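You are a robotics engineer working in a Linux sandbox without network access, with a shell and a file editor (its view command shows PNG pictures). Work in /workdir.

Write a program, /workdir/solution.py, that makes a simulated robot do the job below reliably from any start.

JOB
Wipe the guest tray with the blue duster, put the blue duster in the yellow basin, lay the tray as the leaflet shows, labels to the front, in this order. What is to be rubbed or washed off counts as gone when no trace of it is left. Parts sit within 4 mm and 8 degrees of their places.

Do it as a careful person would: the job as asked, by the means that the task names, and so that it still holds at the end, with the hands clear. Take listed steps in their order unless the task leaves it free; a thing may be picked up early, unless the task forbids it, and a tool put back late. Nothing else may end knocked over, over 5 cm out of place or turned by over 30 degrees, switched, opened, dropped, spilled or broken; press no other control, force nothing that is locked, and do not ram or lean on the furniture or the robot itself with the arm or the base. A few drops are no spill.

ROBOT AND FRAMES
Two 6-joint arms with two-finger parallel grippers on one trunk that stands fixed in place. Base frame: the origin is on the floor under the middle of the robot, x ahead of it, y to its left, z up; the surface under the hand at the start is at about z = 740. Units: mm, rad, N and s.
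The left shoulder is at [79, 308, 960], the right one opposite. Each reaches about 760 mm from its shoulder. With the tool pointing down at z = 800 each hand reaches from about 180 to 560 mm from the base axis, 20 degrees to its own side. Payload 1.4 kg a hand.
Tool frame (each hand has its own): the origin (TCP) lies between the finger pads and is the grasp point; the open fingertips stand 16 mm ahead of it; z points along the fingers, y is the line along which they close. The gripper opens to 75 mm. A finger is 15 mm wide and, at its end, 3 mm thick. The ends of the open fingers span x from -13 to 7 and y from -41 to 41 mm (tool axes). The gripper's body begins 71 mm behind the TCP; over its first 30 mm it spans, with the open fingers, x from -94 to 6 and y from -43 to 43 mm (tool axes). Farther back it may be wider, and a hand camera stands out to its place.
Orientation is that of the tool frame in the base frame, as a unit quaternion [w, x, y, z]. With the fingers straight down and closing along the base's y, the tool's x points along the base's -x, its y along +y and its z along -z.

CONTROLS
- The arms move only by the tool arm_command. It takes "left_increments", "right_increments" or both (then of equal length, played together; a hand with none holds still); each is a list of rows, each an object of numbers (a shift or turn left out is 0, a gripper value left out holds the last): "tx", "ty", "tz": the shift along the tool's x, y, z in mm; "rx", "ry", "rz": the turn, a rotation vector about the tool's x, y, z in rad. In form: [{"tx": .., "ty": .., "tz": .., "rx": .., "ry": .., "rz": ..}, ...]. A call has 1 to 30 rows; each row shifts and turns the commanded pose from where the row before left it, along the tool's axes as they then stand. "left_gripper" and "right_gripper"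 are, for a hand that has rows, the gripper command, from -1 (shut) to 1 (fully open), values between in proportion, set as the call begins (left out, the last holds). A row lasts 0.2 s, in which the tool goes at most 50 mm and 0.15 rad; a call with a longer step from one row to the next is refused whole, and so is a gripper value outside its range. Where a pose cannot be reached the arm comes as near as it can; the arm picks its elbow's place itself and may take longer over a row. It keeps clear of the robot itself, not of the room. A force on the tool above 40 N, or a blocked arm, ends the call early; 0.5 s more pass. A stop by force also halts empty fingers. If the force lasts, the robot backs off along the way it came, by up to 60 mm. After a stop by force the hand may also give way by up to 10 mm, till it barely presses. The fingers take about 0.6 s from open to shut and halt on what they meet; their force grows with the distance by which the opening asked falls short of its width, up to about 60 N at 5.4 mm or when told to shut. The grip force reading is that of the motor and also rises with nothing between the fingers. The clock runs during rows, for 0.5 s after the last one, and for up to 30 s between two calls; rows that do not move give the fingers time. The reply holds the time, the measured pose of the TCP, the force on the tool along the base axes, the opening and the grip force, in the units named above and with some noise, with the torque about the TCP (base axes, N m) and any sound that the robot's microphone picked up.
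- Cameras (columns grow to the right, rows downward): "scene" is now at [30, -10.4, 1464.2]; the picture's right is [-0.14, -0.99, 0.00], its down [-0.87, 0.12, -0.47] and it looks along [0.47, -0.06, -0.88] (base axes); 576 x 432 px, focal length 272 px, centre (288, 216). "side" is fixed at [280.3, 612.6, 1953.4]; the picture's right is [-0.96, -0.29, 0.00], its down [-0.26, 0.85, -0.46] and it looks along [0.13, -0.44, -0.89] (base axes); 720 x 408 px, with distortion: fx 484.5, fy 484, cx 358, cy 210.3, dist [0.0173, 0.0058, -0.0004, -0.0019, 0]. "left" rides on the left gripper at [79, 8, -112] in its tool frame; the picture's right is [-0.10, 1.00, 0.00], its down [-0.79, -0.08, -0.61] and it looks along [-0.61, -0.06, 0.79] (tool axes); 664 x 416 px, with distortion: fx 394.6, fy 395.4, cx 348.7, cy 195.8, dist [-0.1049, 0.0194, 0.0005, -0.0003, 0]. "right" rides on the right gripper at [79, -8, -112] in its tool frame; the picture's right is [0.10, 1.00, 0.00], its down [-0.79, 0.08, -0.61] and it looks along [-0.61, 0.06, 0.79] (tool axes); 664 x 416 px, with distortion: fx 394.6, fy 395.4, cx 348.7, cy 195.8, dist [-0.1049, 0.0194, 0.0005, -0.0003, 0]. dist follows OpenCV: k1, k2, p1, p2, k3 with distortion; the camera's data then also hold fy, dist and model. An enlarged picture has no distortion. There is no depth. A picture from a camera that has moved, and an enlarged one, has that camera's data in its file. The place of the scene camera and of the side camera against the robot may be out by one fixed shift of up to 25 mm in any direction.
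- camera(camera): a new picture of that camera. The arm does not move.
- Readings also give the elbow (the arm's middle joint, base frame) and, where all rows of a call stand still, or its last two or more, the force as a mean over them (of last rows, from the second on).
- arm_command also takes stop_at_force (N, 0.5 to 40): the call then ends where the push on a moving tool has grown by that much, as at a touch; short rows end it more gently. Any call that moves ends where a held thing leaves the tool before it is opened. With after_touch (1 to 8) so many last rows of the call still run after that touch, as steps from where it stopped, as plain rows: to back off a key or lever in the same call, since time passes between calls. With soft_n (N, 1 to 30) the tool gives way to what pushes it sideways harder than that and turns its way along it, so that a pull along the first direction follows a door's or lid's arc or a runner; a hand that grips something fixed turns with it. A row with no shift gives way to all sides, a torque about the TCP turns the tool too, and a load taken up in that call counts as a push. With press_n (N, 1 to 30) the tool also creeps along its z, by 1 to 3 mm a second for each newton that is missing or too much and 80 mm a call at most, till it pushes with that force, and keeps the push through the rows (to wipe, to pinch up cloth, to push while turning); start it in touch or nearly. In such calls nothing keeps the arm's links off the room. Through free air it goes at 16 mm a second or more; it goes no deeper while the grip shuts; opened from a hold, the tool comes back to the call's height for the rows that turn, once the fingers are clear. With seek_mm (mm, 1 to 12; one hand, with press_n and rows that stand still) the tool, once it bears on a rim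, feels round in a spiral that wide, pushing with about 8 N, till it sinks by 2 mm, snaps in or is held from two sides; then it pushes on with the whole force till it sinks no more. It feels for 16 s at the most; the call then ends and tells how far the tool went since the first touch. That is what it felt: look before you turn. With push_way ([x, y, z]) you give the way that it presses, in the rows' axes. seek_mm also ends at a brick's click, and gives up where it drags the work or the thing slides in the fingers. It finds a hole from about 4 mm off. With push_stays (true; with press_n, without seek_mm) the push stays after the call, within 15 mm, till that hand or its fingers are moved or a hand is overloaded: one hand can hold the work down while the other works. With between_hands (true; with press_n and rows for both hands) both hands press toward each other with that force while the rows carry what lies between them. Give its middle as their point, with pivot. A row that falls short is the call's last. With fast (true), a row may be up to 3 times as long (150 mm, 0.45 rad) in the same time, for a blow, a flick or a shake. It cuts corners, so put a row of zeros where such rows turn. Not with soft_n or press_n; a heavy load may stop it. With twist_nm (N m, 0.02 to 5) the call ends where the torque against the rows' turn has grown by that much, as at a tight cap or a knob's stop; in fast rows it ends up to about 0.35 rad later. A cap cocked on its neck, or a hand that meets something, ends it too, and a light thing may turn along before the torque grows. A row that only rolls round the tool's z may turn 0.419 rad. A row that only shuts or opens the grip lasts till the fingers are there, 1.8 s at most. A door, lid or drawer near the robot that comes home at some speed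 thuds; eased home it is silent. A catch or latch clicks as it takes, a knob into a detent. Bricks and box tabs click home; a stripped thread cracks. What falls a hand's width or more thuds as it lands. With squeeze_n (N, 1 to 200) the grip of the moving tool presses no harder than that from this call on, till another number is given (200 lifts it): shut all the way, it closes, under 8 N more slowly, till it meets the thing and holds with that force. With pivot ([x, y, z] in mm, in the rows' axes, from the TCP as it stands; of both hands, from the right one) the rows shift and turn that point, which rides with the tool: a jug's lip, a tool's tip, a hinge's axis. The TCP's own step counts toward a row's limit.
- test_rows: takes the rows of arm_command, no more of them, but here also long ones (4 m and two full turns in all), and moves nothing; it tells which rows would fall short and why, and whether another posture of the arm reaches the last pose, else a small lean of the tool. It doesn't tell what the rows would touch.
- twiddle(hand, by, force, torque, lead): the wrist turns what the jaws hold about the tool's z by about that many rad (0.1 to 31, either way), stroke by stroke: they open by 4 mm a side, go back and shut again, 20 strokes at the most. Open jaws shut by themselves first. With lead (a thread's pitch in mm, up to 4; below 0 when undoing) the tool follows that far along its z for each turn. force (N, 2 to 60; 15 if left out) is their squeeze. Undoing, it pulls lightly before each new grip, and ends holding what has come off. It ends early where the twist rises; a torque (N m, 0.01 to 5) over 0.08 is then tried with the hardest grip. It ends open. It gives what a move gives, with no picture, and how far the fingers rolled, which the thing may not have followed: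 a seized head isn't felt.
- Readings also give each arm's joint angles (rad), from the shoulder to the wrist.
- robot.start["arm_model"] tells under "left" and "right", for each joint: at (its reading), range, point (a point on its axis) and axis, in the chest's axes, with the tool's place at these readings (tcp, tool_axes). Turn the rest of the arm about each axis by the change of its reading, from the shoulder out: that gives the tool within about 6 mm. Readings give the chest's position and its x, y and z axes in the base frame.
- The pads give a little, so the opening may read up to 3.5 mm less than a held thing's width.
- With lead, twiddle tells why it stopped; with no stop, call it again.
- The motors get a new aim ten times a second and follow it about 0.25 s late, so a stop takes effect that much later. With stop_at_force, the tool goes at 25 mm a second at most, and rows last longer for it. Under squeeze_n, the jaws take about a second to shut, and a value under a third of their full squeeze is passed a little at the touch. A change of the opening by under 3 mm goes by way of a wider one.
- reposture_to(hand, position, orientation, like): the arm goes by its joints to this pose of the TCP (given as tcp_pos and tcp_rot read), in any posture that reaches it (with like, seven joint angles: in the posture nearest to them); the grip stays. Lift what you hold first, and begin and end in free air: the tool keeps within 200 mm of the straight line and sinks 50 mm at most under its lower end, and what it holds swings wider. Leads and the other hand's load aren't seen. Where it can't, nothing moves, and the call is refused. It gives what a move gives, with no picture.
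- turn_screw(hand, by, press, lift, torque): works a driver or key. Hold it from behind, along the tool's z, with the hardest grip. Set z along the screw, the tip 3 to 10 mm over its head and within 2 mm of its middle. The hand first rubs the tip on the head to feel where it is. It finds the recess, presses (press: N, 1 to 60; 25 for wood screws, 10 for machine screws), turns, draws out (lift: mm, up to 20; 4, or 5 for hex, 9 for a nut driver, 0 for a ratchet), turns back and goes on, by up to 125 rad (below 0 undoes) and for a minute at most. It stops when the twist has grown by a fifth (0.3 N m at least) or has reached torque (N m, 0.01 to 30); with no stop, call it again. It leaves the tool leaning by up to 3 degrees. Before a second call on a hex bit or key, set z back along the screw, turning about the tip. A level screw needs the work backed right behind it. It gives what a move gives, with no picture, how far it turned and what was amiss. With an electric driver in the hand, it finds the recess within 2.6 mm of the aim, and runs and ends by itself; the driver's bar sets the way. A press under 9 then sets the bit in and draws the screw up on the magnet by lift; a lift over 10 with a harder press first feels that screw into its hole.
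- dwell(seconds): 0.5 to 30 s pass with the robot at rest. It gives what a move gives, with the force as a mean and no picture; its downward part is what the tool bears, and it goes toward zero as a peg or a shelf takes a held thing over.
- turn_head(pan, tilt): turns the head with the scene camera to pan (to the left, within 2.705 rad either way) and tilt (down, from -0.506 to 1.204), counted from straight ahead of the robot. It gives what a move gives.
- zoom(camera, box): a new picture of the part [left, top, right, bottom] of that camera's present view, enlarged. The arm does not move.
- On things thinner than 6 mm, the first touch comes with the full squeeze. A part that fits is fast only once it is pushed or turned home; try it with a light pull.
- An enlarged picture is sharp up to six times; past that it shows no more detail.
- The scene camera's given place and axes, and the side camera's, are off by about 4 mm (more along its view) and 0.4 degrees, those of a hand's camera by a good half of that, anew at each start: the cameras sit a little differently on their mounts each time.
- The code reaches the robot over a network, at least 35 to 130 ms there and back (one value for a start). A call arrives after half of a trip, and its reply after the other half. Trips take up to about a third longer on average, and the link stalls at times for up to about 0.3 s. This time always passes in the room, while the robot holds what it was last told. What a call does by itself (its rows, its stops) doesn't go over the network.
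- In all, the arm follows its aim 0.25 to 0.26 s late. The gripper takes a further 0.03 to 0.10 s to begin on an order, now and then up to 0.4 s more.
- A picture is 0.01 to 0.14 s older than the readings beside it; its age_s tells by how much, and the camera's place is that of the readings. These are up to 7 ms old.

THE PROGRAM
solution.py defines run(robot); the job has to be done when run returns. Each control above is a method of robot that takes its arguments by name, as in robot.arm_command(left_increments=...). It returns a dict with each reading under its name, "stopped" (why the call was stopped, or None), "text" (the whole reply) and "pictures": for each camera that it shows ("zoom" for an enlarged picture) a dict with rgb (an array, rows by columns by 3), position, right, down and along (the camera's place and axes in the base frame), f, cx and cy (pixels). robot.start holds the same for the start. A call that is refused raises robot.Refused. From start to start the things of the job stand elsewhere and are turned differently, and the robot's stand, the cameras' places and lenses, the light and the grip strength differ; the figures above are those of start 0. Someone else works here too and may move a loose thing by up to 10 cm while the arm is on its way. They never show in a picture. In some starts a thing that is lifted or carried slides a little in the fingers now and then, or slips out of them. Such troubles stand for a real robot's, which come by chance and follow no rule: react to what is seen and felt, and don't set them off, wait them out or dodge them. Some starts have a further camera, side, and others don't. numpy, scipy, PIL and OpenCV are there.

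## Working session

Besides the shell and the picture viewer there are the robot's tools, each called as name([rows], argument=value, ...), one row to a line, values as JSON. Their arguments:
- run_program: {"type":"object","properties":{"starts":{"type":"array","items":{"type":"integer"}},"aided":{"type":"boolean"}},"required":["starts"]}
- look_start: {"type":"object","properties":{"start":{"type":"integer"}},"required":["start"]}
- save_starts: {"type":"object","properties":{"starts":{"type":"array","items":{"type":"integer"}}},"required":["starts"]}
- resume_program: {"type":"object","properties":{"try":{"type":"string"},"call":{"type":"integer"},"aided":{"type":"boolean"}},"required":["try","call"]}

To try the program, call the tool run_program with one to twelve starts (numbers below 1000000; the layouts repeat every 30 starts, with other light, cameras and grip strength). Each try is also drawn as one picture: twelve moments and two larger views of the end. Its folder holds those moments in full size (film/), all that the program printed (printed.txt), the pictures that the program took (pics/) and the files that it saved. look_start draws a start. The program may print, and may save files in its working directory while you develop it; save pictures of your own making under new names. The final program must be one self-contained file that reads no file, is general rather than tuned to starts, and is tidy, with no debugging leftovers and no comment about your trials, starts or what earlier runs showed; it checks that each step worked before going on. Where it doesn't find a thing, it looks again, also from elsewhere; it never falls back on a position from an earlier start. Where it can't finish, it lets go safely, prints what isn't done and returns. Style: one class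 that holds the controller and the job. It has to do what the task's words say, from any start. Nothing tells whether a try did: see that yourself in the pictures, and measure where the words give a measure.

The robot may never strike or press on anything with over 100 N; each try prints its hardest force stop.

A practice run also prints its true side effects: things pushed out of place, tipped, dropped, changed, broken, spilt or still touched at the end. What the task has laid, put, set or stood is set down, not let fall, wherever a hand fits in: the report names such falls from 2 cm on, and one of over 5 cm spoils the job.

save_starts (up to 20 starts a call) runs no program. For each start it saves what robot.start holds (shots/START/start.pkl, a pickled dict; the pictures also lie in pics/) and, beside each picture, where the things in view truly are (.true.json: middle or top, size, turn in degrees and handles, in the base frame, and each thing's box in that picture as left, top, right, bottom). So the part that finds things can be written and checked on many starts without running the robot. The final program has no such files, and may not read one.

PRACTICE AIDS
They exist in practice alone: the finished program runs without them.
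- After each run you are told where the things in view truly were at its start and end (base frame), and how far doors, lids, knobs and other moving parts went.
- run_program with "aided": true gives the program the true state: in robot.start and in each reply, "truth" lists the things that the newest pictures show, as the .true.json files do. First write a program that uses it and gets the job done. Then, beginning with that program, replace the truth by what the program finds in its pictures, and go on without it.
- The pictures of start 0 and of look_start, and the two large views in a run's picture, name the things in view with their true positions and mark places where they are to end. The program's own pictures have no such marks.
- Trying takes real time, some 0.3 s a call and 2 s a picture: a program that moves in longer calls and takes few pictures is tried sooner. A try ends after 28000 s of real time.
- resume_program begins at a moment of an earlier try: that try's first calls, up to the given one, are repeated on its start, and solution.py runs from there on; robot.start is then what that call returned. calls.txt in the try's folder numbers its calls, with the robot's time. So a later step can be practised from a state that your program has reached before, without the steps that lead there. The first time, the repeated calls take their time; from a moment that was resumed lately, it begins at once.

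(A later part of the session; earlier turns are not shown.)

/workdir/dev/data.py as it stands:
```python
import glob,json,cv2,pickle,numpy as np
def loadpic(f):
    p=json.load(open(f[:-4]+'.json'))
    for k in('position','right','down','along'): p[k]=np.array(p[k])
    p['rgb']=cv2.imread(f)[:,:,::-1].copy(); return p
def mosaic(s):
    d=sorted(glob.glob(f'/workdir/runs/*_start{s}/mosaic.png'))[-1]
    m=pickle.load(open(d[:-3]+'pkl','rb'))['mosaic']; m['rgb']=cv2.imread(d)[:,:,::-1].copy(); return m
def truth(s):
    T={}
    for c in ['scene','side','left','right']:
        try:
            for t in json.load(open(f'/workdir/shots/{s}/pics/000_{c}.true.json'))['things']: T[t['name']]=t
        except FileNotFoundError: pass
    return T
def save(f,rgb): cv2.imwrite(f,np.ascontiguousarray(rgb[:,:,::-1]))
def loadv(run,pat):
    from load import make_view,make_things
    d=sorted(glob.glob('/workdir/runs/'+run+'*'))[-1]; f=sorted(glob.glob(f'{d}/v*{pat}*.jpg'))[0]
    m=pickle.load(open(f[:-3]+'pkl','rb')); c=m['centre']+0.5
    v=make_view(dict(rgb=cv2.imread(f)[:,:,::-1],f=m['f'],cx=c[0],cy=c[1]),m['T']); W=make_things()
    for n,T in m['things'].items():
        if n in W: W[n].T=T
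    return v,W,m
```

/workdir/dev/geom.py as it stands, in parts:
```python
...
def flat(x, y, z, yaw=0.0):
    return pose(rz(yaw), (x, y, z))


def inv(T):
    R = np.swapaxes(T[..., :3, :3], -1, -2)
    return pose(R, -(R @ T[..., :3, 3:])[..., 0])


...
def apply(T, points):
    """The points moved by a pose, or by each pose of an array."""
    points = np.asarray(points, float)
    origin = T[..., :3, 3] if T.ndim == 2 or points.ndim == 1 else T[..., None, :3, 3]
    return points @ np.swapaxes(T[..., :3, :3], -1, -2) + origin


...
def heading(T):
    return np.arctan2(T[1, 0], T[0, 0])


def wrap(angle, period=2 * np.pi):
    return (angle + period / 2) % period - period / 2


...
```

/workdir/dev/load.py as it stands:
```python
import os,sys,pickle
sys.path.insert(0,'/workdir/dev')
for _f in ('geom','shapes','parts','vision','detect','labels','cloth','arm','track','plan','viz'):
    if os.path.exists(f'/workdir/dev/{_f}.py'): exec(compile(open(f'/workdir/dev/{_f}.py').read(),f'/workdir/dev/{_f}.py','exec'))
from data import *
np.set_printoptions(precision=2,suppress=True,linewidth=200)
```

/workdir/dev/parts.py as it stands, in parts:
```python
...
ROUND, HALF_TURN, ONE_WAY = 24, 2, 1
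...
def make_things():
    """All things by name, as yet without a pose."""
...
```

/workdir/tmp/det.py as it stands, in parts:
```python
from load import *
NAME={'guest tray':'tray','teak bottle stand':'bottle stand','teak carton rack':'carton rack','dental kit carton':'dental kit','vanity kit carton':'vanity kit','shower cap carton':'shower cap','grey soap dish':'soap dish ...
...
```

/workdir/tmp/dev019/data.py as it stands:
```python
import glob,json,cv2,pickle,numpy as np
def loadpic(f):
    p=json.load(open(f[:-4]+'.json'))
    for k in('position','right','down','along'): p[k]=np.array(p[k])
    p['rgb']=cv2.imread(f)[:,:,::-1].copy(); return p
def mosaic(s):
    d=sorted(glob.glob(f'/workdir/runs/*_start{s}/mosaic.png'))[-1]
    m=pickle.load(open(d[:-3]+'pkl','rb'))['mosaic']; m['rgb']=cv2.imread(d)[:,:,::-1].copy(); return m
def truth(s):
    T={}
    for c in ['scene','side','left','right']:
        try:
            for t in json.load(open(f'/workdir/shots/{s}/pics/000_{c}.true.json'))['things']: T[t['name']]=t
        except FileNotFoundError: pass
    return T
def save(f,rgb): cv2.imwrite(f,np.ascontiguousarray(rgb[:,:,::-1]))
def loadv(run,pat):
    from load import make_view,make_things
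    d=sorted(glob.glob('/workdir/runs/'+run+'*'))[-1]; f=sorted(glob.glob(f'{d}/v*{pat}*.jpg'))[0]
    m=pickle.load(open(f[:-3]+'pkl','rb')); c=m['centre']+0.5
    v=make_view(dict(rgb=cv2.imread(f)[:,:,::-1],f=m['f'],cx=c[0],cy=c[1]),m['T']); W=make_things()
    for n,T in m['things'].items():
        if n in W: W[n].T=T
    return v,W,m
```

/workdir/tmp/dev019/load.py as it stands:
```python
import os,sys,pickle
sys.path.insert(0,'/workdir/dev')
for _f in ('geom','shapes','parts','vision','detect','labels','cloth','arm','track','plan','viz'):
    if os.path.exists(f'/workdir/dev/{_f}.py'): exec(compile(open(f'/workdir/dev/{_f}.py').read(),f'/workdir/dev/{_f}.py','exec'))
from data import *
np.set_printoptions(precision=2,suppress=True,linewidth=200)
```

```bash
cd /workdir; cat dev/vision.py dev/shapes.py
```

```text
# ---------------------------------------------------------------- pictures

def make_view(picture, T):
    """A picture with its camera's pose; its blinds are the parts of the robot that hide things in it."""
    rgb = picture["rgb"].astype(np.float32)
    return Record(rgb=rgb, smooth=cv2.GaussianBlur(rgb, (0, 0), 0.7), T=T, f=picture["f"], blinds=[PLATE],
                  centre=np.array([picture["cx"], picture["cy"]]) - 0.5)


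def given_pose(picture):
    return squared(pose(np.c_[picture["right"], picture["down"], picture["along"]], picture["position"]))


def project(view, points):
    local = (points - view.T[:3, 3]) @ view.T[:3, :3]
    depth = np.maximum(local[..., 2], 1.0)
    return view.centre + view.f * local[..., :2] / depth[..., None], depth


def on_level(view, pixels, z):
    """Where the rays through these pixels meet the level z."""
    pixels = np.asarray(pixels, float)
    rays = np.concatenate([(pixels - view.centre) / view.f, np.ones_like(pixels[..., :1])], -1)
    rays = rays @ view.T[:3, :3].T
    return view.T[:3, 3] + rays * ((z - view.T[2, 3]) / rays[..., 2:])


def in_frame(view, pixels, margin=2):
    size = np.array(view.rgb.shape[1::-1])
    return ((pixels > margin) & (pixels < size - 1 - margin)).all(-1)


def sample(image, pixels):
    """Interpolated image values at a two-dimensional array of pixel positions."""
    pixels = pixels.astype(np.float32)
    return np.concatenate([cv2.remap(image, pixels[k:k + 30000], None, cv2.INTER_LINEAR,
                                     borderMode=cv2.BORDER_REPLICATE)
                           for k in range(0, len(pixels), 30000)])


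def hidden(eye, points, screen, T, margin):
    """Which points lie behind or in the convex screen (grown by the margin) that stands at T."""
    middle, rays = apply(T, screen.middle) - eye, points - eye
    near = middle @ middle - (rays @ middle) ** 2 / dot(rays, rays) < (screen.radius + 2 * abs(margin)) ** 2
    if near.any():
        start = screen.planes[:, :3] @ apply(inv(T), eye) + screen.planes[:, 3] - margin
        rate = rays[near] @ T[:3, :3] @ screen.planes[:, :3].T
        cross = -start / np.where(np.abs(rate) < 1e-9, 1e-9, rate)
        enter = np.where(rate < 0, cross, 0).max(1)
        near[near] = enter < np.minimum(np.where(rate >= 0, cross, 1).min(1), 1)
    return near


def contour(shape, T, eye):
    """Points and tangents of the edges that a shape at T shows to an eye."""
    eye = apply(inv(T), eye)
    edges = shape.edges
    points, tangents, first, second = (edges[:, k:k + 3] for k in (0, 3, 6, 9))
    sight = unit(eye - points)
    a, b = dot(first, sight) > 0, dot(second, sight) > 0
    middle = unit(first + second)
    across = unit(np.cross(tangents, sight))
    across *= np.sign(dot(across, middle))[:, None]
    points = points + edges[:, 12:] * np.where((a & b)[:, None], middle, across)
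    shown = (a | b) & ~(a & b & (edges[:, 12] > 1.6))
    points, tangents = [points[shown]], [tangents[shown]]
    z, radius, slope = shape.wall.T
    cosine = (radius + slope * (eye[2] - z)) / max(np.hypot(*eye[:2]), 1e-6)
    z, radius, slope, cosine = (v[np.abs(cosine) < 0.98] for v in (z, radius, slope, cosine))
    for side in (-1, 1):
        angle = np.arctan2(eye[1], eye[0]) + side * np.arccos(cosine)
        c, s = np.cos(angle), np.sin(angle)
        points.append(np.c_[radius * c, radius * s, z])
        tangents.append(unit(np.c_[slope * c, slope * s, np.ones_like(z)]))
    points, tangents = np.vstack(points), np.vstack(tangents)
    for screen in shape.screens:
        shown = ~hidden(eye, points, screen, np.eye(4), -0.6)
        points, tangents = points[shown], tangents[shown]
    return apply(T, points), tangents @ T[:3, :3].T


def unobstructed(eye, points, owners, things):
    """Which points no thing hides; owners holds for each point the id of the thing it lies on."""
    shown = np.ones(len(points), bool)
    for thing in things:
        for screen in thing.shape.screens:
            shown &= (owners == id(thing)) | ~hidden(eye, points, screen, thing.T, thing.shape.halo)
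    return shown


def visible_edges(view, things, screens):
    """The edges that the picture should show, each with the number of its thing."""
    eye = view.T[:3, 3]
    found = [contour(thing.shape, thing.T, eye) for thing in things]
    points, tangents = (np.vstack([f[k] for f in found]) for k in (0, 1))
    numbers = np.repeat(np.arange(len(things)), [len(f[0]) for f in found])
    pixels, depth = project(view, points)
    along = project(view, points + tangents)[0] - pixels
    keep = in_frame(view, pixels) & (depth > 30) & (np.linalg.norm(along, axis=1) * depth > 0.2 * view.f)
    if keep.any():
        keep[keep] = unobstructed(eye, points[keep], np.array([id(thing) for thing in things])[numbers[keep]], screens)
    return Record(points=points[keep], pixels=pixels[keep], depth=depth[keep], numbers=numbers[keep],
                  normals=unit(along[keep])[:, ::-1] * [1, -1])


def edge_profiles(view, edges, reach):
    """How strongly the colour steps across each edge, at offsets from -reach to reach pixels."""
    offsets = np.arange(-reach - 1, reach + 2)[None, :, None]
    line = edges.pixels[:, None] + offsets * edges.normals[:, None]
    along = edges.normals[:, None, ::-1] * [1, -1]
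    before, centre, after = (sample(view.smooth, line + k * along) for k in (-1.5, 0, 1.5))
    colour = (before + centre + after) / 3
    level = cv2.blur(colour.mean(-1), (5, 1))[:, 1:-1] + 20

    def size(step):
        grey = step.mean(-1, keepdims=True)
        return np.sqrt(grey[..., 0] ** 2 + 1.5 * ((step - grey) ** 2).sum(-1)) / level

    across, lengthwise = size(colour[:, 2:] - colour[:, :-2]), size((after - before)[:, 1:-1])
    return np.maximum(across - 0.5 * lengthwise, 0) * in_frame(view, line[:, 1:-1], 1)


def edge_peaks(profiles):
    """Saturated strength of each local maximum of the profiles, and its refined offset."""
    before, here, after = profiles[:, :-2], profiles[:, 1:-1], profiles[:, 2:]
    peak = (here >= before) & (here > after)
    shift = 0.5 * (before - after) / np.minimum(before - 2 * here + after, -1e-6)
    offset = np.arange(here.shape[1]) - here.shape[1] // 2 + np.where(peak, shift, 0)
    rival = maximum_filter1d(here, 9, axis=1)
    return peak * here ** 2 / (here ** 2 + 0.05 ** 2) * np.sqrt(here / (rival + 1e-6)), offset


def edge_rates(view, edges, pivot):
    """Pixels that each edge moves across itself for a shift of, and a turn about, the pivot."""
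    R = view.T[:3, :3]
    ray = (edges.pixels - view.centre) / view.f
    slope = np.c_[edges.normals, -dot(edges.normals, ray)] * (view.f / edges.depth)[:, None] @ R.T
    return np.c_[slope, np.cross(edges.points - pivot, slope)]


def reach_of(rates):
    """Pixels by which most edges move for a step as large as expected."""
    return np.percentile(np.linalg.norm(rates, axis=1), 80) if len(rates) > 12 else 0.0


def search_step(strength, rates, rng):
    """The step, in units of its prior spread, that puts the most edges on colour steps."""
    size, middle = rates.shape[1], strength.shape[1] // 2
    if reach_of(rates) < 1.5:
        return np.zeros(size)
    rows = rng.permutation(len(rates))[:65 * size]
    strength, rates = strength[rows], rates[rows]
    extent = np.sqrt((rates ** 2).sum(1).mean())
    stiffness = rates.T @ rates / len(rates)
    steps = np.vstack([np.zeros(size), 1.2 * rng.standard_normal((40 * size ** 2, size))])
    for blur in np.geomspace(max(extent / 3, 1.5), 0.9, size + 1):
        blurred = strength.copy()
        for d in range(-int(3 * blur), int(3 * blur) + 1):
            blurred = np.maximum(blurred, np.roll(strength, d, 1) * np.exp(-0.5 * (d / blur) ** 2))
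        blurred -= 0.7 * blurred.mean(1, keepdims=True)
        columns = np.clip(np.rint(steps @ rates.T).astype(int) + middle, 0, 2 * middle)
        scores = blurred[np.arange(len(rows)), columns].mean(1) - 0.024 * (steps ** 2).mean(1)
        best = steps[np.argsort(-scores)[:size ** 2]]
        jitter = np.linalg.cholesky(np.linalg.inv(stiffness / (0.4 * blur) ** 2 + 4 * np.eye(size)))
        steps = np.vstack([best, np.repeat(best, 25, 0) + rng.standard_normal((25 * len(best), size)) @ jitter.T])
    return best[0]


def refine_step(strength, offset, rates, noise, width, gone, step):
    """Improves a step, which adds to one gone before, by the colour steps next to the edges."""
    rows = np.arange(len(rates))
    for _ in range(5):
        match = strength / (1 + ((offset - (rates @ step)[:, None]) / width) ** 2) ** 2
        column = match.argmax(1)
        weight = match[rows, column] / noise / 3
        certainty = rates.T @ (rates * weight[:, None]) + np.eye(len(step))
        step = np.linalg.solve(certainty, rates.T @ (weight * offset[rows, column]) - gone)
    return step, certainty


def level_spread(thing, shift):
    """The spread of sliding and turning for a thing whose ends may be off by a shift."""
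    round_one = thing.shape.turns == ROUND and abs(thing.T[2, 2]) > 0.9
    return np.array([shift, shift, 1e-4 if round_one else shift / max(0.7 * thing.shape.radius, 40)])


def fit(view, things, screens, pivot, prior, loose=False):
    """Moves the things as one body until their edges lie on the picture's.

    The prior is the covariance of a shift of, and a turn about, the pivot. If they are loose, each
    may also slide and turn by itself as far as its doubt allows. The result holds the common step
    and what the picture tells of it (information), the share of the edges that was found (support),
    and for each thing its own pose, doubt, support and count of edges.
    """
    rng = np.random.default_rng(0)
    root = np.linalg.cholesky(prior)
    moved = [Record(shape=thing.shape, T=thing.T) for thing in things]
    others = [s for s in screens if not any(s is thing for thing in things)]
    spreads = np.array([level_spread(thing, thing.doubt) for thing in things if loose]).reshape(-1, 3)
    gone = np.zeros(6 + spreads.size)
    result = Record(step=np.zeros(6), information=np.zeros((6, 6)), support=0.0, count=0, motion=np.eye(4),
                    each=[Record(T=thing.T, doubt=np.inf, support=0.0, count=0) for thing in things])
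    for stage, scale, width in (("all", 1.0, 2.5), ("all", 0.25, 2.5), ("each", 1.0, 1.5), ("each", 0.0, 1.0)):
        edges = visible_edges(view, moved, moved + others)
        if len(edges.points) < 12:
            break
        rates = np.zeros((len(edges.points), len(gone)))
        rates[:, :6] = edge_rates(view, edges, pivot + result.step[:3]) @ root
        groups = [(edges.numbers >= 0, slice(0, 6))] if stage == "all" else []
        for k in np.unique(edges.numbers) if loose and stage == "each" else ():
            groups.append((edges.numbers == k, slice(6 + 3 * k, 9 + 3 * k)))
            rates[groups[-1]] = edge_rates(view, edges, middle_of(moved[k]))[groups[-1][0]][:, [0, 1, 5]] * spreads[k]
        extent = scale * max((reach_of(rates[group]) for group in groups), default=0.0)
        strength, offset = edge_peaks(edge_profiles(view, edges, int(min(3 * extent, 120)) + 7))
        step = np.zeros(len(gone))
        for rows, columns in groups:
            step[columns] = scale * search_step(strength[rows], scale * rates[rows, columns], rng)
        noise = 0.5 ** 2 + (0.3 * view.f / edges.depth) ** 2
        step, certainty = refine_step(strength, offset, rates, noise, width, gone, step)
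        gone += step
        found = (strength * np.exp(-(offset - (rates @ step)[:, None]) ** 2 / (4 * noise[:, None]))).max(1)
        left = np.linalg.inv(certainty)
        result.step, result.support, result.count = root @ gone[:6], found.mean(), len(found)
        result.information = np.linalg.inv(root @ left[:6, :6] @ root.T) - np.linalg.inv(prior)
        result.motion = twist(result.step, pivot)
        for k, (thing, copy, own) in enumerate(zip(things, moved, result.each)):
            if loose:
                x, y, turn = gone[6 + 3 * k:9 + 3 * k] * spreads[k]
                own.T = twist(np.array([x, y, 0, 0, 0, turn]), middle_of(thing)) @ thing.T
                own.doubt = thing.doubt * np.sqrt(np.diag(left)[6 + 3 * k:8 + 3 * k].max())
            copy.T = result.motion @ own.T
            own.count = np.count_nonzero(edges.numbers == k)
            own.support = found[edges.numbers == k].sum() / max(own.count, 1)
    return result


# ---------------------------------------------------------------- shapes
# A shape stands on z = 0 with its front towards -y. Its edges are rows of point, tangent, the two
# adjoining normals and rounding radius. Screens hide what is behind them; solids are kept clear of.

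def outline(length, width, corner, step=4.0):
    """Points and outward normals round a rectangle with rounded corners (or a circle)."""
    points, normals = [], []
    half = np.array([length / 2 - corner, width / 2 - corner, 0])
    for k, signs in enumerate(([1, 1, 0], [-1, 1, 0], [-1, -1, 0], [1, -1, 0])):
        centre, after = half * signs, half * [-signs[1], signs[0], 0]
        count = int(np.ceil(corner * np.pi / 2 / step))
        for angle in (k + (np.arange(count) + 0.5) / max(count, 1)) * np.pi / 2:
            normals.append(rz(angle)[:, 0])
            points.append(centre + corner * normals[-1])
        count = int(np.linalg.norm(after - centre) / step)
        for share in (np.arange(count) + 0.5) / max(count, 1):
            normals.append(rz((k + 1) * np.pi / 2)[:, 0])
            points.append(centre + (after - centre) * share + corner * normals[-1])
    return np.array(points), np.array(normals)


def brim(length, width, corner, z, facing=1, rounding=0.0, inward=False, x=0.0, step=4.0):
    """The edge between a wall and a level face that looks up (1) or down (-1)."""
    points, normals = outline(length, width, corner, step)
    normals = -normals if inward else normals
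    level = np.tile(UP * facing, (len(points), 1))
    points = points + [x, 0, z] - rounding * (normals + level)
    return np.c_[points, np.cross(UP, normals), normals, level, np.full(len(points), rounding)]


def ring(diameter, z, **options):
    return brim(diameter, diameter, diameter / 2, z, **options)


def posts(length, width, low, high, rounding=0.0):
    """The four upright edges of a block."""
    return np.array([[sx * (length / 2 - rounding), sy * (width / 2 - rounding), z, *UP,
                      sx, 0, 0, 0, sy, 0, rounding]
                     for sx in (-1, 1) for sy in (-1, 1) for z in np.arange(low + 2, high - 1, 4.0)])


def block(length, width, height, rounding=0.0):
    return [brim(length, width, rounding, height, 1, rounding),
            brim(length, width, rounding, 0, -1, rounding),
            posts(length, width, rounding, height - rounding, rounding)]


def lathe(profile):
    """Points on the wall of a turned body, whose outline depends on where it is seen from."""
    rows = []
    for (z0, r0), (z1, r1) in zip(profile, profile[1:]):
        count = int(np.hypot(z1 - z0, r1 - r0) / 4)
        for share in (np.arange(count) + 0.5) / max(count, 1):
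            rows.append([z0 + (z1 - z0) * share, r0 + (r1 - r0) * share, (r1 - r0) / (z1 - z0)])
    return np.array(rows).reshape(-1, 3)


def convex(points):
    points = np.array(points, float)
    middle = points.mean(0)
    return Record(points=points, planes=np.unique(ConvexHull(points).equations.round(5), axis=0),
                  middle=middle, radius=np.linalg.norm(points - middle, axis=1).max())


def box(x, y, z):
    return convex([[a, b, c] for a in x for b in y for c in z])


def slab(length, width, height):
    return box((-length / 2, length / 2), (-width / 2, width / 2), (0, height))


def turned(profile):
    angles = np.arange(20) * np.pi / 10
    return convex([[r * np.cos(a), r * np.sin(a), z] for z, r in profile for a in angles])


def solid(length, width, corner, low, high, wall=0.0, frame=np.eye(4)):
    """An upright prism with rounded corners; with a wall thickness, only its wall."""
    return Record(length=length, width=width, corner=corner, low=low, high=high, wall=wall, frame=frame)


def distance(points, body, T):
    """How far points lie outside a solid of a thing at T."""
    local = apply(inv(T @ body.frame), points)
    x = np.abs(local[..., 0]) - body.length / 2 + body.corner
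    y = np.abs(local[..., 1]) - body.width / 2 + body.corner
    side = np.hypot(np.maximum(x, 0), np.maximum(y, 0)) + np.minimum(np.maximum(x, y), 0) - body.corner
    if body.wall:
        side = np.maximum(side, -side - body.wall)
    level = np.maximum(local[..., 2] - body.high, body.low - local[..., 2])
    return np.hypot(np.maximum(side, 0), np.maximum(level, 0)) + np.minimum(np.maximum(side, level), 0)


def surface(body):
    """Rows of point and normal, spread over the outside of a solid."""
    height = body.high - body.low
    step = np.sqrt(body.length * body.width + (body.length + body.width) * height) / 7
    rim, normals = outline(body.length, body.width, body.corner, step)
    rows = [np.c_[rim + z * UP, normals]
            for z in np.linspace(body.low + 1, body.high - 1, int(height / step) + 2)]
    for share in (0.3, 0.65, 0.9):
        face = share * rim[::1 if share > 0.5 else 3]
        rows += [np.c_[face + z * UP, np.tile(facing * UP, (len(face), 1))]
                 for z, facing in ((body.low, -1), (body.high, 1))]
    rows = np.vstack(rows)
    return np.c_[apply(body.frame, rows[:, :3]), rows[:, 3:] @ body.frame[:3, :3].T]
```

```bash
cd /workdir; cat > tmp/et.py <<'E'
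# et.py RUN START [names...] : truth (T) and estimate (E) in the tray's first frame whenever they change
from load import *
from det import NAME
run,s=sys.argv[1:3]; names=[n.replace('_',' ') for n in sys.argv[3:]] or ['tray']
F=sorted(glob.glob(f'/workdir/runs/{run}_start{s}/v*.pkl')); W=make_things()
ref=None; last={}
def tp(t): return np.array(t.get('centre',t.get('top')),float)
for f in F:
    m=pickle.load(open(f,'rb')); tr={NAME[k]:v for k,v in m.get('truth',{}).items() if k in NAME}
    if ref is None:
        if m['things']['tray'] is None or 'tray' not in tr: continue
        E0=m['things']['tray']; y=np.radians(tr['tray']['yaw']); y=heading(E0)+wrap(y-heading(E0),np.pi)
        ref=(inv(E0),inv(flat(*tp(tr['tray'])[:2],740,y)),heading(E0),y)
    out=[]
    for n in names:
        T=m['things'][n]; key=n.split()[-1] if n.split()[-1] in('coaster','glass') else n
        if m.get('held')==n: T=m['tool']@m['grip']
        if T is not None:
            e=np.r_[apply(ref[0],apply(T,W[n].shape.middle)),np.degrees(wrap(heading(T)-ref[2],np.pi))]
            if ('e',n) not in last or np.abs(e-last['e',n])[:3].max()>1.4 or (W[n].shape.turns!=ROUND and abs(e[3]-last['e',n][3])>1): last['e',n]=e; out.append(f'{n[:8]} E{e.round(1)}')
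        if key in tr:
            t=np.r_[apply(ref[1],tp(tr[key])),np.degrees(wrap(np.radians(tr[key]['yaw'])-ref[3],np.pi)),tr[key].get('tilt',0)]
            if ('t',n) not in last or np.abs(t-last['t',n]).max()>1.2: last['t',n]=t; out.append(f'{n[:8]} T{t.round()}')
    if out: print(os.path.basename(f)[:16],re.sub(r'\s+',' ',' '.join(out)).replace('. ',' ').replace('.]',']').replace('[ ','['))
E
sed -i 's/^from load import \*/from load import *\nimport re/' tmp/et.py
for s in 0 1 5 6 7 13 14 15 16 17; do echo == $s; ./py ../tmp/et.py 020 $s tray; done
```

```text
== 0
v002_scene.pkl tray E[0 0 10 0] tray T[0 0 10 0 0]
== 1
v002_scene.pkl tray E[0 0 10 0] tray T[-0 0 10 0 0]
== 5
v002_scene.pkl tray E[0 0 10 0] tray T[-0 0 10 0 0]
== 6
v002_scene.pkl tray E[0 -0 10 0] tray T[0 0 10 0 0]
v194_left_vanity tray E[0.2 -7.8 10 0 ]
== 7
v002_scene.pkl tray E[0 0 10 0] tray T[-0 -0 10 0 0]
== 13
v002_scene.pkl tray E[0 0 10 0] tray T[0 0 10 0 0]
== 14
v002_scene.pkl tray E[0 0 10 0] tray T[0 0 10 0 0]
v143_left_vanity tray E[-0 -7.8 10 -0 ]
== 15
v002_scene.pkl tray E[0 0 10 0] tray T[0 0 10 0 0]
== 16
v002_scene.pkl tray E[0 0 10 0] tray T[0 0 10 0 0]
v247_left_condit tray T[-2 1 10 0 0]
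== 17
v002_scene.pkl tray E[0 0 10 0] tray T[-0 0 10 0 0]
```

```bash
cd /workdir; grep -n -A22 "overview v142" runs/020_start14/trace.txt | cut -c1-200; grep -n -A22 "overview v193" runs/020_start6/trace.txt | cut -c1-200; cat dev/detect.py
```

```text
834:  overview v142_scene
835-   fit tray <sup 0.92 n232 [-7.8  0.2  0. ] [ 0. -0. -0.]>
836-   fit carton rack <sup 0.68 n161 [ 7.7 -0.1 -0. ] [ 0. -0. 10.]>
837-   fit bottle stand <sup 0.74 n181 [ 7.7  0.1 -0. ] [ 0. -0.  1.]>
838-   fit soap dish <sup 0.50 n165 [ 4.2 -0.5 -0. ] [-0.  0.  7.]>
839-   fit back coaster <sup 0.85 n44 [7.9 0.1 0. ] [-0.  0. -0.]>
840-   fit front coaster <sup 0.88 n37 [7.7 0.  0. ] [-0.  0. -0.]>
841-   fit soap <sup 0.93 n83 [ 3.3 -0.1  0. ] [-0. -0. -4.]>
842-lay( vanity kit )
843-take( vanity kit <lay left cost 0.0 w22 op46/42 tilt0 to [423. 121. 749.]> )
844-  #580 991.8 arm left_in=30 tcp [404. 325. 930.] lag [-517.  204. -108. -118.  -13.  301.] F [-0.2, 0.7, 0.0] gap 57.5 
845-  #581 994.0 arm left_in=8 tcp [420. 131. 885.] lag [  4.  24. -24.  -6.  -5.  13.] F [-0.8, 1.1, -0.1] gap 57.5 
846-  look v143_left_vanity_kit <sup 0.73 n866 [-1.2  0.4  0.5] [1. 4. 6.]>  vanity kit:1.18[ 0.1 -1.4] soap:1.27[4.4 0.1] back glass:1.05[-0.4 -1.9] 
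847-   label vanity kit [180.   0.]
848-  #583 995.6 arm left_gr=0.23 left_in=4 tcp [427. 120. 848.] lag [ 5. 23. -4. -5.  7.  4.] F [0.8, -0.2, 0.0] gap 45.6 
849-  look v144_left_vanity_kit <sup 0.72 n655 [-0.1 -0.5  0.2] [-1.  0. -0.]>  tray:0.38[0. 0.] vanity kit:1.21[ 0.1 -0. ] 
850-   label vanity kit [180.   0.]
851-  #585 997.2 arm left_in=4 tcp [428. 122. 815.] lag [  5.  28. -11.  -1.  -5.   4.] F [-0.9, 0.3, 0.6] gap 45.6 
852- settle -> 0
853-  #586 999.8 arm squeeze=15.0 left_gr=-1.0 left_in=2 tcp [427. 122. 811.] lag [  6.  21. -18.   9.  -3.   1.] F [0.6, -0.3, 1.0] gap 21.3 
854- take -> True
855-put( <lay left cost 0.0 w21 op21/41 tilt0 to [423. 121. 749.]> )
856-  #587 1000.8 arm left_in=2 tcp [427. 125. 811.] lag [ 14.  25. -35.  24.   2.  -5.] F [-1.2, -0.2, -0.2] gap 21.3 
1184:  overview v193_scene
1185-   fit tray <sup 0.90 n196 [-7.8 -0.1  0. ] [-0.  0.  0.]>
1186-   fit leaflet <sup 0.85 n178 [ 2.5  1.4 -0. ] [0. 0. 1.]>
1187-   fit carton rack <sup 0.85 n122 [ 8.6  0.3 -0. ] [ 0.  0. -3.]>
1188-   fit bottle stand <sup 0.53 n159 [ 8.3 -0.2  0. ] [-0. -0. -4.]>
1189-   fit soap dish <sup 0.62 n135 [8.  0.4 0. ] [-0.  0.  1.]>
1190-   fit back coaster <sup 0.90 n50 [7.9 0.2 0. ] [-0.  0.  0.]>
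1191-   fit front coaster <sup 0.89 n39 [ 8.  -0.2  0. ] [-0.  0.  0.]>
1192-lay( vanity kit )
1193-take( vanity kit <lay left cost 0.2 w22 op46/42 tilt15 to [421. -70. 749.]> )
1194-  #802 1351.7 arm left_in=30 tcp [452. 243. 954.] lag [-564.  259. -239.  -79.   61.  252.] F [-2.2, -0.2, 0.1] gap 49.4 
1195-  #803 1353.9 arm left_in=8 tcp [416.  -4. 912.] lag [ -5.  15. -10. -11.   9.   6.] F [-2.7, 2.2, -0.8] gap 49.4 
1196-  look v194_left_vanity_kit <sup 0.70 n1135 [-0.9  0.9  0.4] [-1.  5.  6.]>  leaflet:0.99[ 3. -5.] soap dish:0.88[2.6 1.7] vanity kit:1.17[ 0.5 -0.8] shampoo:0.71[5.5 2.6] soap:1.27[1.6 0.8] back
1197-   label vanity kit [0. 0.]
1198-  #805 1356.4 arm left_gr=0.23 left_in=8 tcp [426. -62. 854.] lag [ -3. -17.  17. -13.  -7.  -6.] F [3.6, -2.6, 0.6] gap 46.5 
1199-  look v195_left_vanity_kit <sup 0.77 n653 [-0.7 -0.4  0.6] [-1. -0. -1.]>  vanity kit:1.15[0.1 0.2] 
1200-   label vanity kit [0. 0.]
1201-  #807 1358.0 arm left_in=4 tcp [423. -61. 815.] lag [-4. 20. -3. -6. 11.  4.] F [-0.7, 0.9, 1.6] gap 46.5 
1202- settle -> 0
1203-  #808 1360.8 arm squeeze=15.0 left_gr=-1.0 left_in=2 tcp [423. -61. 812.] lag [ -4.  18. -11.   2.   8.   1.] F [-0.2, 0.4, 0.0] gap 21.3 
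1204- take -> True
1205-put( <lay left cost 0.1 w21 op21/41 tilt15 to [421. -69. 749.]> )
1206-  #809 1361.8 arm left_in=2 tcp [425. -58. 815.] lag [  7. -18.  -7.   4.   1.   1.] F [-1.0, 0.5, -0.4] gap 21.3 


# ---------------------------------------------------------------- finding things

SEARCH_AREA = ((130, 900), (-750, 900))


def level_grid(area, step, z):
    (x0, x1), (y0, y1) = area
    x, y = np.meshgrid(np.arange(x0, x1, step), np.arange(y0, y1, step), indexing="ij")
    return np.stack([x, y, np.full(x.shape, z)], -1)


def table_colour(view, screens=()):
    """The commonest colour in the middle of the table, where nothing stands on it or hides it."""
    places = level_grid(((230, 740), (-520, 680)), 8, TABLE).reshape(-1, 3)
    pixels = project(view, places)[0]
    shown = in_frame(view, pixels) & unobstructed(view.T[:3, 3], places, np.zeros(len(places)), screens)
    for thing in screens:
        if thing.shape is TRAY or thing.shape is BASIN:
            shown &= distance(places, thing.shape.solids[1], thing.T) > 20
    colours = sample(view.smooth, pixels[None, shown if shown.sum() > 50 else slice(None)])[0]
    typical = np.median(colours, 0)
    for reach in (0.3, 0.2, 0.15):
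        misses = np.abs(np.log((colours + 4) / (typical + 4))).max(1)
        typical = np.median(colours[misses <= max(reach, misses.min())], 0)
    return typical


def colour_maps(view, screens=()):
    """For each known colour, how likely each pixel has it; the maps are half the picture's size."""
    logs = np.log((cv2.pyrDown(view.rgb) + 4) / (table_colour(view, screens) + 4)).astype(np.float32)
    red, blue, light = logs[..., 0] - logs[..., 1], logs[..., 2] - logs[..., 1], logs[..., 1]
    maps = {}
    for name, (r, b, level, level_spread) in COLOURS.items():
        size, angle = float(np.hypot(r, b)), np.arctan2(b, r)
        c, s = float(np.cos(angle)), float(np.sin(angle))
        along, across = 0.018 + 0.2 * size, 0.018 + 0.07 * size
        miss = (((c * red + s * blue - size) / along) ** 2 + ((c * blue - s * red) / across) ** 2
                + ((light - level) / level_spread) ** 2)
        maps[name] = (1 + miss / 8) ** -5.5 / (along * across * level_spread)
    total = sum(maps.values()) + 0.5
    return {name: likelihood / total for name, likelihood in maps.items()}


def silhouette(view, thing, scale=1.0):
    pixels = project(view, apply(thing.T, thing.shape.skin[:, :3]))[0]
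    return cv2.convexHull(np.rint(pixels * scale).astype(np.int32))


def unclaimed(view, maps, sought, things):
    """The map of a thing's colour, made undecided where others stand and on areas too large for it."""
    likelihood = maps[sought.colour]
    size = int(1.1 * sought.shape.radius * view.f / (view.T[2, 3] - TABLE))
    taken = np.uint8(cv2.morphologyEx(cv2.blur(likelihood, (5, 5)), cv2.MORPH_OPEN, np.ones((size, size))) > 0.3)
    covered = np.zeros_like(taken)
    for thing in things:
        if thing.shape is not TRAY:
            alike = sought.colour in (thing.colour, "white", "slate")
            cv2.fillConvexPoly(taken if alike else covered, silhouette(view, thing, 0.5), 1)
    likelihood = np.maximum(likelihood, covered * np.float32(0.3))
    return np.where(cv2.dilate(taken, np.ones((3, 3))), np.float32(0.3), likelihood)


def probe(view, image, places, offsets):
    """The values of a half-size map at each offset from each place."""
    a, b = (np.float32(v @ view.T[:3, :3]) for v in (places - view.T[:3, 3], offsets))
    scale = np.float32(view.f / 2) / (a[:, 2:] + b[:, 2])
    columns, rows = ((a[:, k, None] + b[:, k]) * scale + np.float32(view.centre[k] / 2) for k in (0, 1))
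    return np.concatenate([cv2.remap(image, columns[k:k + 30000], rows[k:k + 30000], cv2.INTER_LINEAR)
                           for k in range(0, len(places), 30000)])


def colour_scores(view, likelihood, shape, rest, places, yaws):
    """For places and turns: how much more of its colour a shape would cover than lie beside it."""
    skin = shape.skin[shape.tinted & (shape.skin[:, 3:] @ rest[2, :3] > -0.5)]
    skin = skin[np.linspace(0, len(skin) - 1, min(len(skin), 71)).astype(int)]
    footprint = apply(rest, shape.skin[:, :3])
    outward = rz(np.arange(16) * np.pi / 8 + 0.13)[:, :, 0]
    beside = (footprint[(footprint @ outward.T).argmax(0)] + 9 * outward) * [1, 1, 0]
    beside = np.r_[beside, (beside + np.roll(beside, 1, 0)) / 2]
    outward = np.r_[outward, unit(outward + np.roll(outward, 1, 0))]
    beside, outward = np.r_[beside, beside + footprint[:, 2].max() * UP], np.r_[outward, -outward] + 0.1 * UP
    sight = np.float32(unit(view.T[:3, 3] - places))

    def mean(points, normals):
        facing = np.clip(sight @ np.float32(normals.T), -0.04, 0.25) + np.float32(0.041)
        return dot(probe(view, likelihood, places, points), facing) / facing.sum(1)

    return np.array([mean(apply(T @ rest, skin[:, :3]), skin[:, 3:] @ (T @ rest)[:3, :3].T)
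                     - 0.7 * mean(apply(T, beside), apply(T, outward)) for T in pose(rz(yaws))]).T


def best_poses(scores, places, yaws, apart, period, count, least):
    """The highest scoring level poses that differ from each other."""
    found = []
    while len(found) < count and scores.max() > least:
        i, j = np.unravel_index(scores.argmax(), scores.shape)
        found.append(flat(*places[i], yaws[j]))
        close = np.linalg.norm(places - places[i], axis=1) < apart
        scores[np.ix_(close, np.abs(wrap(yaws - yaws[j], period)) < 0.45)] = least
    return found


def propose(view, likelihood, shape, rest, area, count):
    """The most promising poses of a shape that lies in this way."""
    step = np.clip(shape.radius / 20, 3.5, 10)
    places = level_grid(area, step, TABLE).reshape(-1, 3)
    size = int((0.7 if shape is BASIN else 0.3) * shape.radius * view.f / (view.T[2, 3] - TABLE)) + 1
    near = cv2.dilate(cv2.blur(likelihood, (5, 5)), np.ones((size, size)))
    places = places[probe(view, near, places, apply(rest, shape.middle[None]))[:, 0] > 0.5]
    if not len(places):
        return []
    turns = shape.turns if abs(rest[2, 2]) > 0.9 else ONE_WAY
    yaws = np.zeros(1) if turns == ROUND else np.arange(0, 2 * np.pi / turns - 0.01, np.pi / 24)
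    rough = colour_scores(view, likelihood, shape, rest, places, yaws[::6]).max(1)
    places = places[np.argsort(-rough)[:700]]
    scores = colour_scores(view, likelihood, shape, rest, places, yaws)
    return [T @ rest for T in best_poses(scores, places, yaws, 3.5 * step, 2 * np.pi / turns, count, 0.2)]


def fit_level(view, thing, screens, shift):
    """Fits a thing that may only have slid and turned on what it stands on."""
    x, y, turn = level_spread(thing, shift)
    return fit(view, [thing], screens, middle_of(thing), spread(x, y, 0.01, 1e-4, 1e-4, turn))


def overlap(a, b):
    """Whether two things would stand in one another."""
    if np.linalg.norm(middle_of(a) - middle_of(b)) > a.shape.radius + b.shape.radius:
        return False
    for p, q in ((a, b), (b, a)):
        points = apply(p.T, np.r_[p.shape.skin[:, :3], (p.shape.skin[:, :3] + p.shape.middle) / 2])
        if any(distance(points, body, q.T).min() < -3 for body in q.shape.solids):
            return True
    return np.linalg.norm(middle_of(a) - middle_of(b)) < 8


def support_level(place, known):
    """The height of the table, or of the floor of the tray or the basin, at this place."""
    for thing in known:
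        if thing.shape is TRAY or thing.shape is BASIN:
            body = thing.shape.solids[0]
            if (np.abs(apply(inv(thing.T), place)[:2]) < [body.length / 2, body.width / 2]).all():
                return thing.T[2, 3] + thing.shape.floor
    return TABLE


def candidates(view, maps, thing, known, rests, area, count):
    """Poses that a thing may have, each with a measure of how well the picture bears it out."""
    likelihood = unclaimed(view, maps, thing, known)
    found = []
    for rest in rests:
        for T in propose(view, likelihood, thing.shape, rest, area, count):
            trial = Record(shape=thing.shape, colour=thing.colour, T=T)
            trial.T[2, 3] += support_level(middle_of(trial), known) - TABLE
            result = fit_level(view, trial, known + view.blinds, 4 + thing.shape.radius / 60)
            trial.T = result.motion @ trial.T
            turn = trial.T @ inv(rest)
            tint = colour_scores(view, likelihood, thing.shape, rest, turn[None, :3, 3],
                                 np.array([heading(turn)]))[0, 0]
            shown = result.count / len(contour(thing.shape, trial.T, view.T[:3, 3])[0])
            trial.merit = result.support / thing.shape.crisp * min(0.65 + 0.5 * tint, 1) * min(0.4 + shown, 1)
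            found.append(trial)
    return found


def find(view, maps, missing, known, tumbled=False, area=SEARCH_AREA):
    """Gives those of the missing things that the picture shows their poses; the clearest go first."""
    missing, known = list(missing), list(known)
    for least, count in ((0.9, 3), (0.8, 5), (0.65, 7)):
        found = []
        for kind in {(id(thing.shape), thing.colour): thing for thing in missing}.values():
            alike = sum(thing.shape is kind.shape and thing.colour == kind.colour for thing in missing)
            rests = kind.shape.rests if tumbled else kind.shape.rests[:1]
            found += candidates(view, maps, kind, known, rests, area, count * alike)
        for trial in sorted(found, key=lambda trial: -trial.merit):
            takers = [thing for thing in missing if thing.shape is trial.shape and thing.colour == trial.colour]
            if (takers and trial.merit > least and not any(overlap(trial, other) for other in known)
                    and sum(np.linalg.norm(place - middle_of(trial)) < 15 for place in takers[0].missed_at) < 2):
                takers[0].T, takers[0].doubt = trial.T, 2.5
                missing = [thing for thing in missing if thing is not takers[0]]
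                known.append(takers[0])


def find_tray(view, maps, tray):
    """Finds the tray and corrects the camera's height and lean, so that it lies on the table."""
    mask = cv2.morphologyEx(cv2.medianBlur(maps["tray"], 3), cv2.MORPH_CLOSE, np.ones((13, 13)))
    mask = np.dstack([100 + 100 * cv2.pyrUp(mask)] * 3)
    masked = Record(rgb=mask, smooth=mask, T=view.T, f=view.f, centre=view.centre)
    eye, trials = view.T[:3, 3], []
    for T in propose(view, maps["tray"], TRAY, np.eye(4), SEARCH_AREA, 2):
        points, outward = TRAY.edges[:, :3], TRAY.edges[:, 6:9]
        averted = (dot(outward, points) > 0) & (dot(outward, unit(apply(inv(T), eye) - points)) < 0.1)
        rim = Record(edges=TRAY.edges[averted], wall=TRAY.wall, screens=[])
        depth = np.outer(*[np.r_[unit(T[:3, 3] - eye), 0, 0, 0]] * 2)
        trial = Record(T=T)
        for picture, trial.shape, prior in (
                (masked, rim, spread(10, 10, 5, 0.001, 0.001, 0.06) + 25 ** 2 * depth),
                (masked, rim, spread(4, 4, 3, 0.004, 0.004, 0.01) + 12 ** 2 * depth),
                (view, TRAY, spread(1, 1, 1, 0.007, 0.007, 0.003) + 5 ** 2 * depth)):
            result = fit(picture, [trial], [PLATE], trial.T[:3, 3], prior)
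            trial.T, trial.support = result.motion @ trial.T, result.support
        trials.append(trial)
    best = max(trials, key=lambda trial: trial.support, default=None)
    if best and best.support > 0.7 * TRAY.crisp:
        lean = twist(np.r_[0, 0, 0, np.cross(best.T[:3, 2], UP)], eye)
        level = lean @ best.T
        view.T = shifted(lean @ view.T, (TABLE - level[2, 3]) * UP)
        away = level[:2, 1] @ level[:2, 3] > 0
        tray.T = flat(*level[:2, 3], TABLE, heading(level) + (0 if away else np.pi))


def find_leaflet(view, leaflet):
    """Finds the leaflet by its margin, which is brighter than what lies around it."""
    light = np.log(cv2.pyrDown(view.smooth).min(-1) + 10)
    points, outward = LEAFLET.edges[::2, :3], LEAFLET.edges[::2, 6:9]

    def contrast(places, R, chosen):
        inner, outer = (probe(view, light, places, (points + d * outward)[chosen] @ R.T) for d in (-4, 5))
        return np.tanh((inner - outer) / 0.15).mean(1)

    places = level_grid(SEARCH_AREA, 4, TABLE).reshape(-1, 3)
    rough = contrast(places, rz(-np.pi / 2), np.abs(points[:, 0]) < 45)
    places = places[np.argsort(-rough)[:2500]]
    yaws = np.arange(-0.5, 0.5, 0.02) - np.pi / 2
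    scores = np.array([contrast(places, R, slice(None)) for R in rz(yaws)]).T
    for T in best_poses(scores, places, yaws, 20, 2 * np.pi, 3, 0.3):
        trial = Record(shape=LEAFLET, T=T)
        result = fit_level(view, trial, [PLATE], 4.0)
        if result.support > 0.6 * LEAFLET.crisp:
            leaflet.T = result.motion @ T
            return
```

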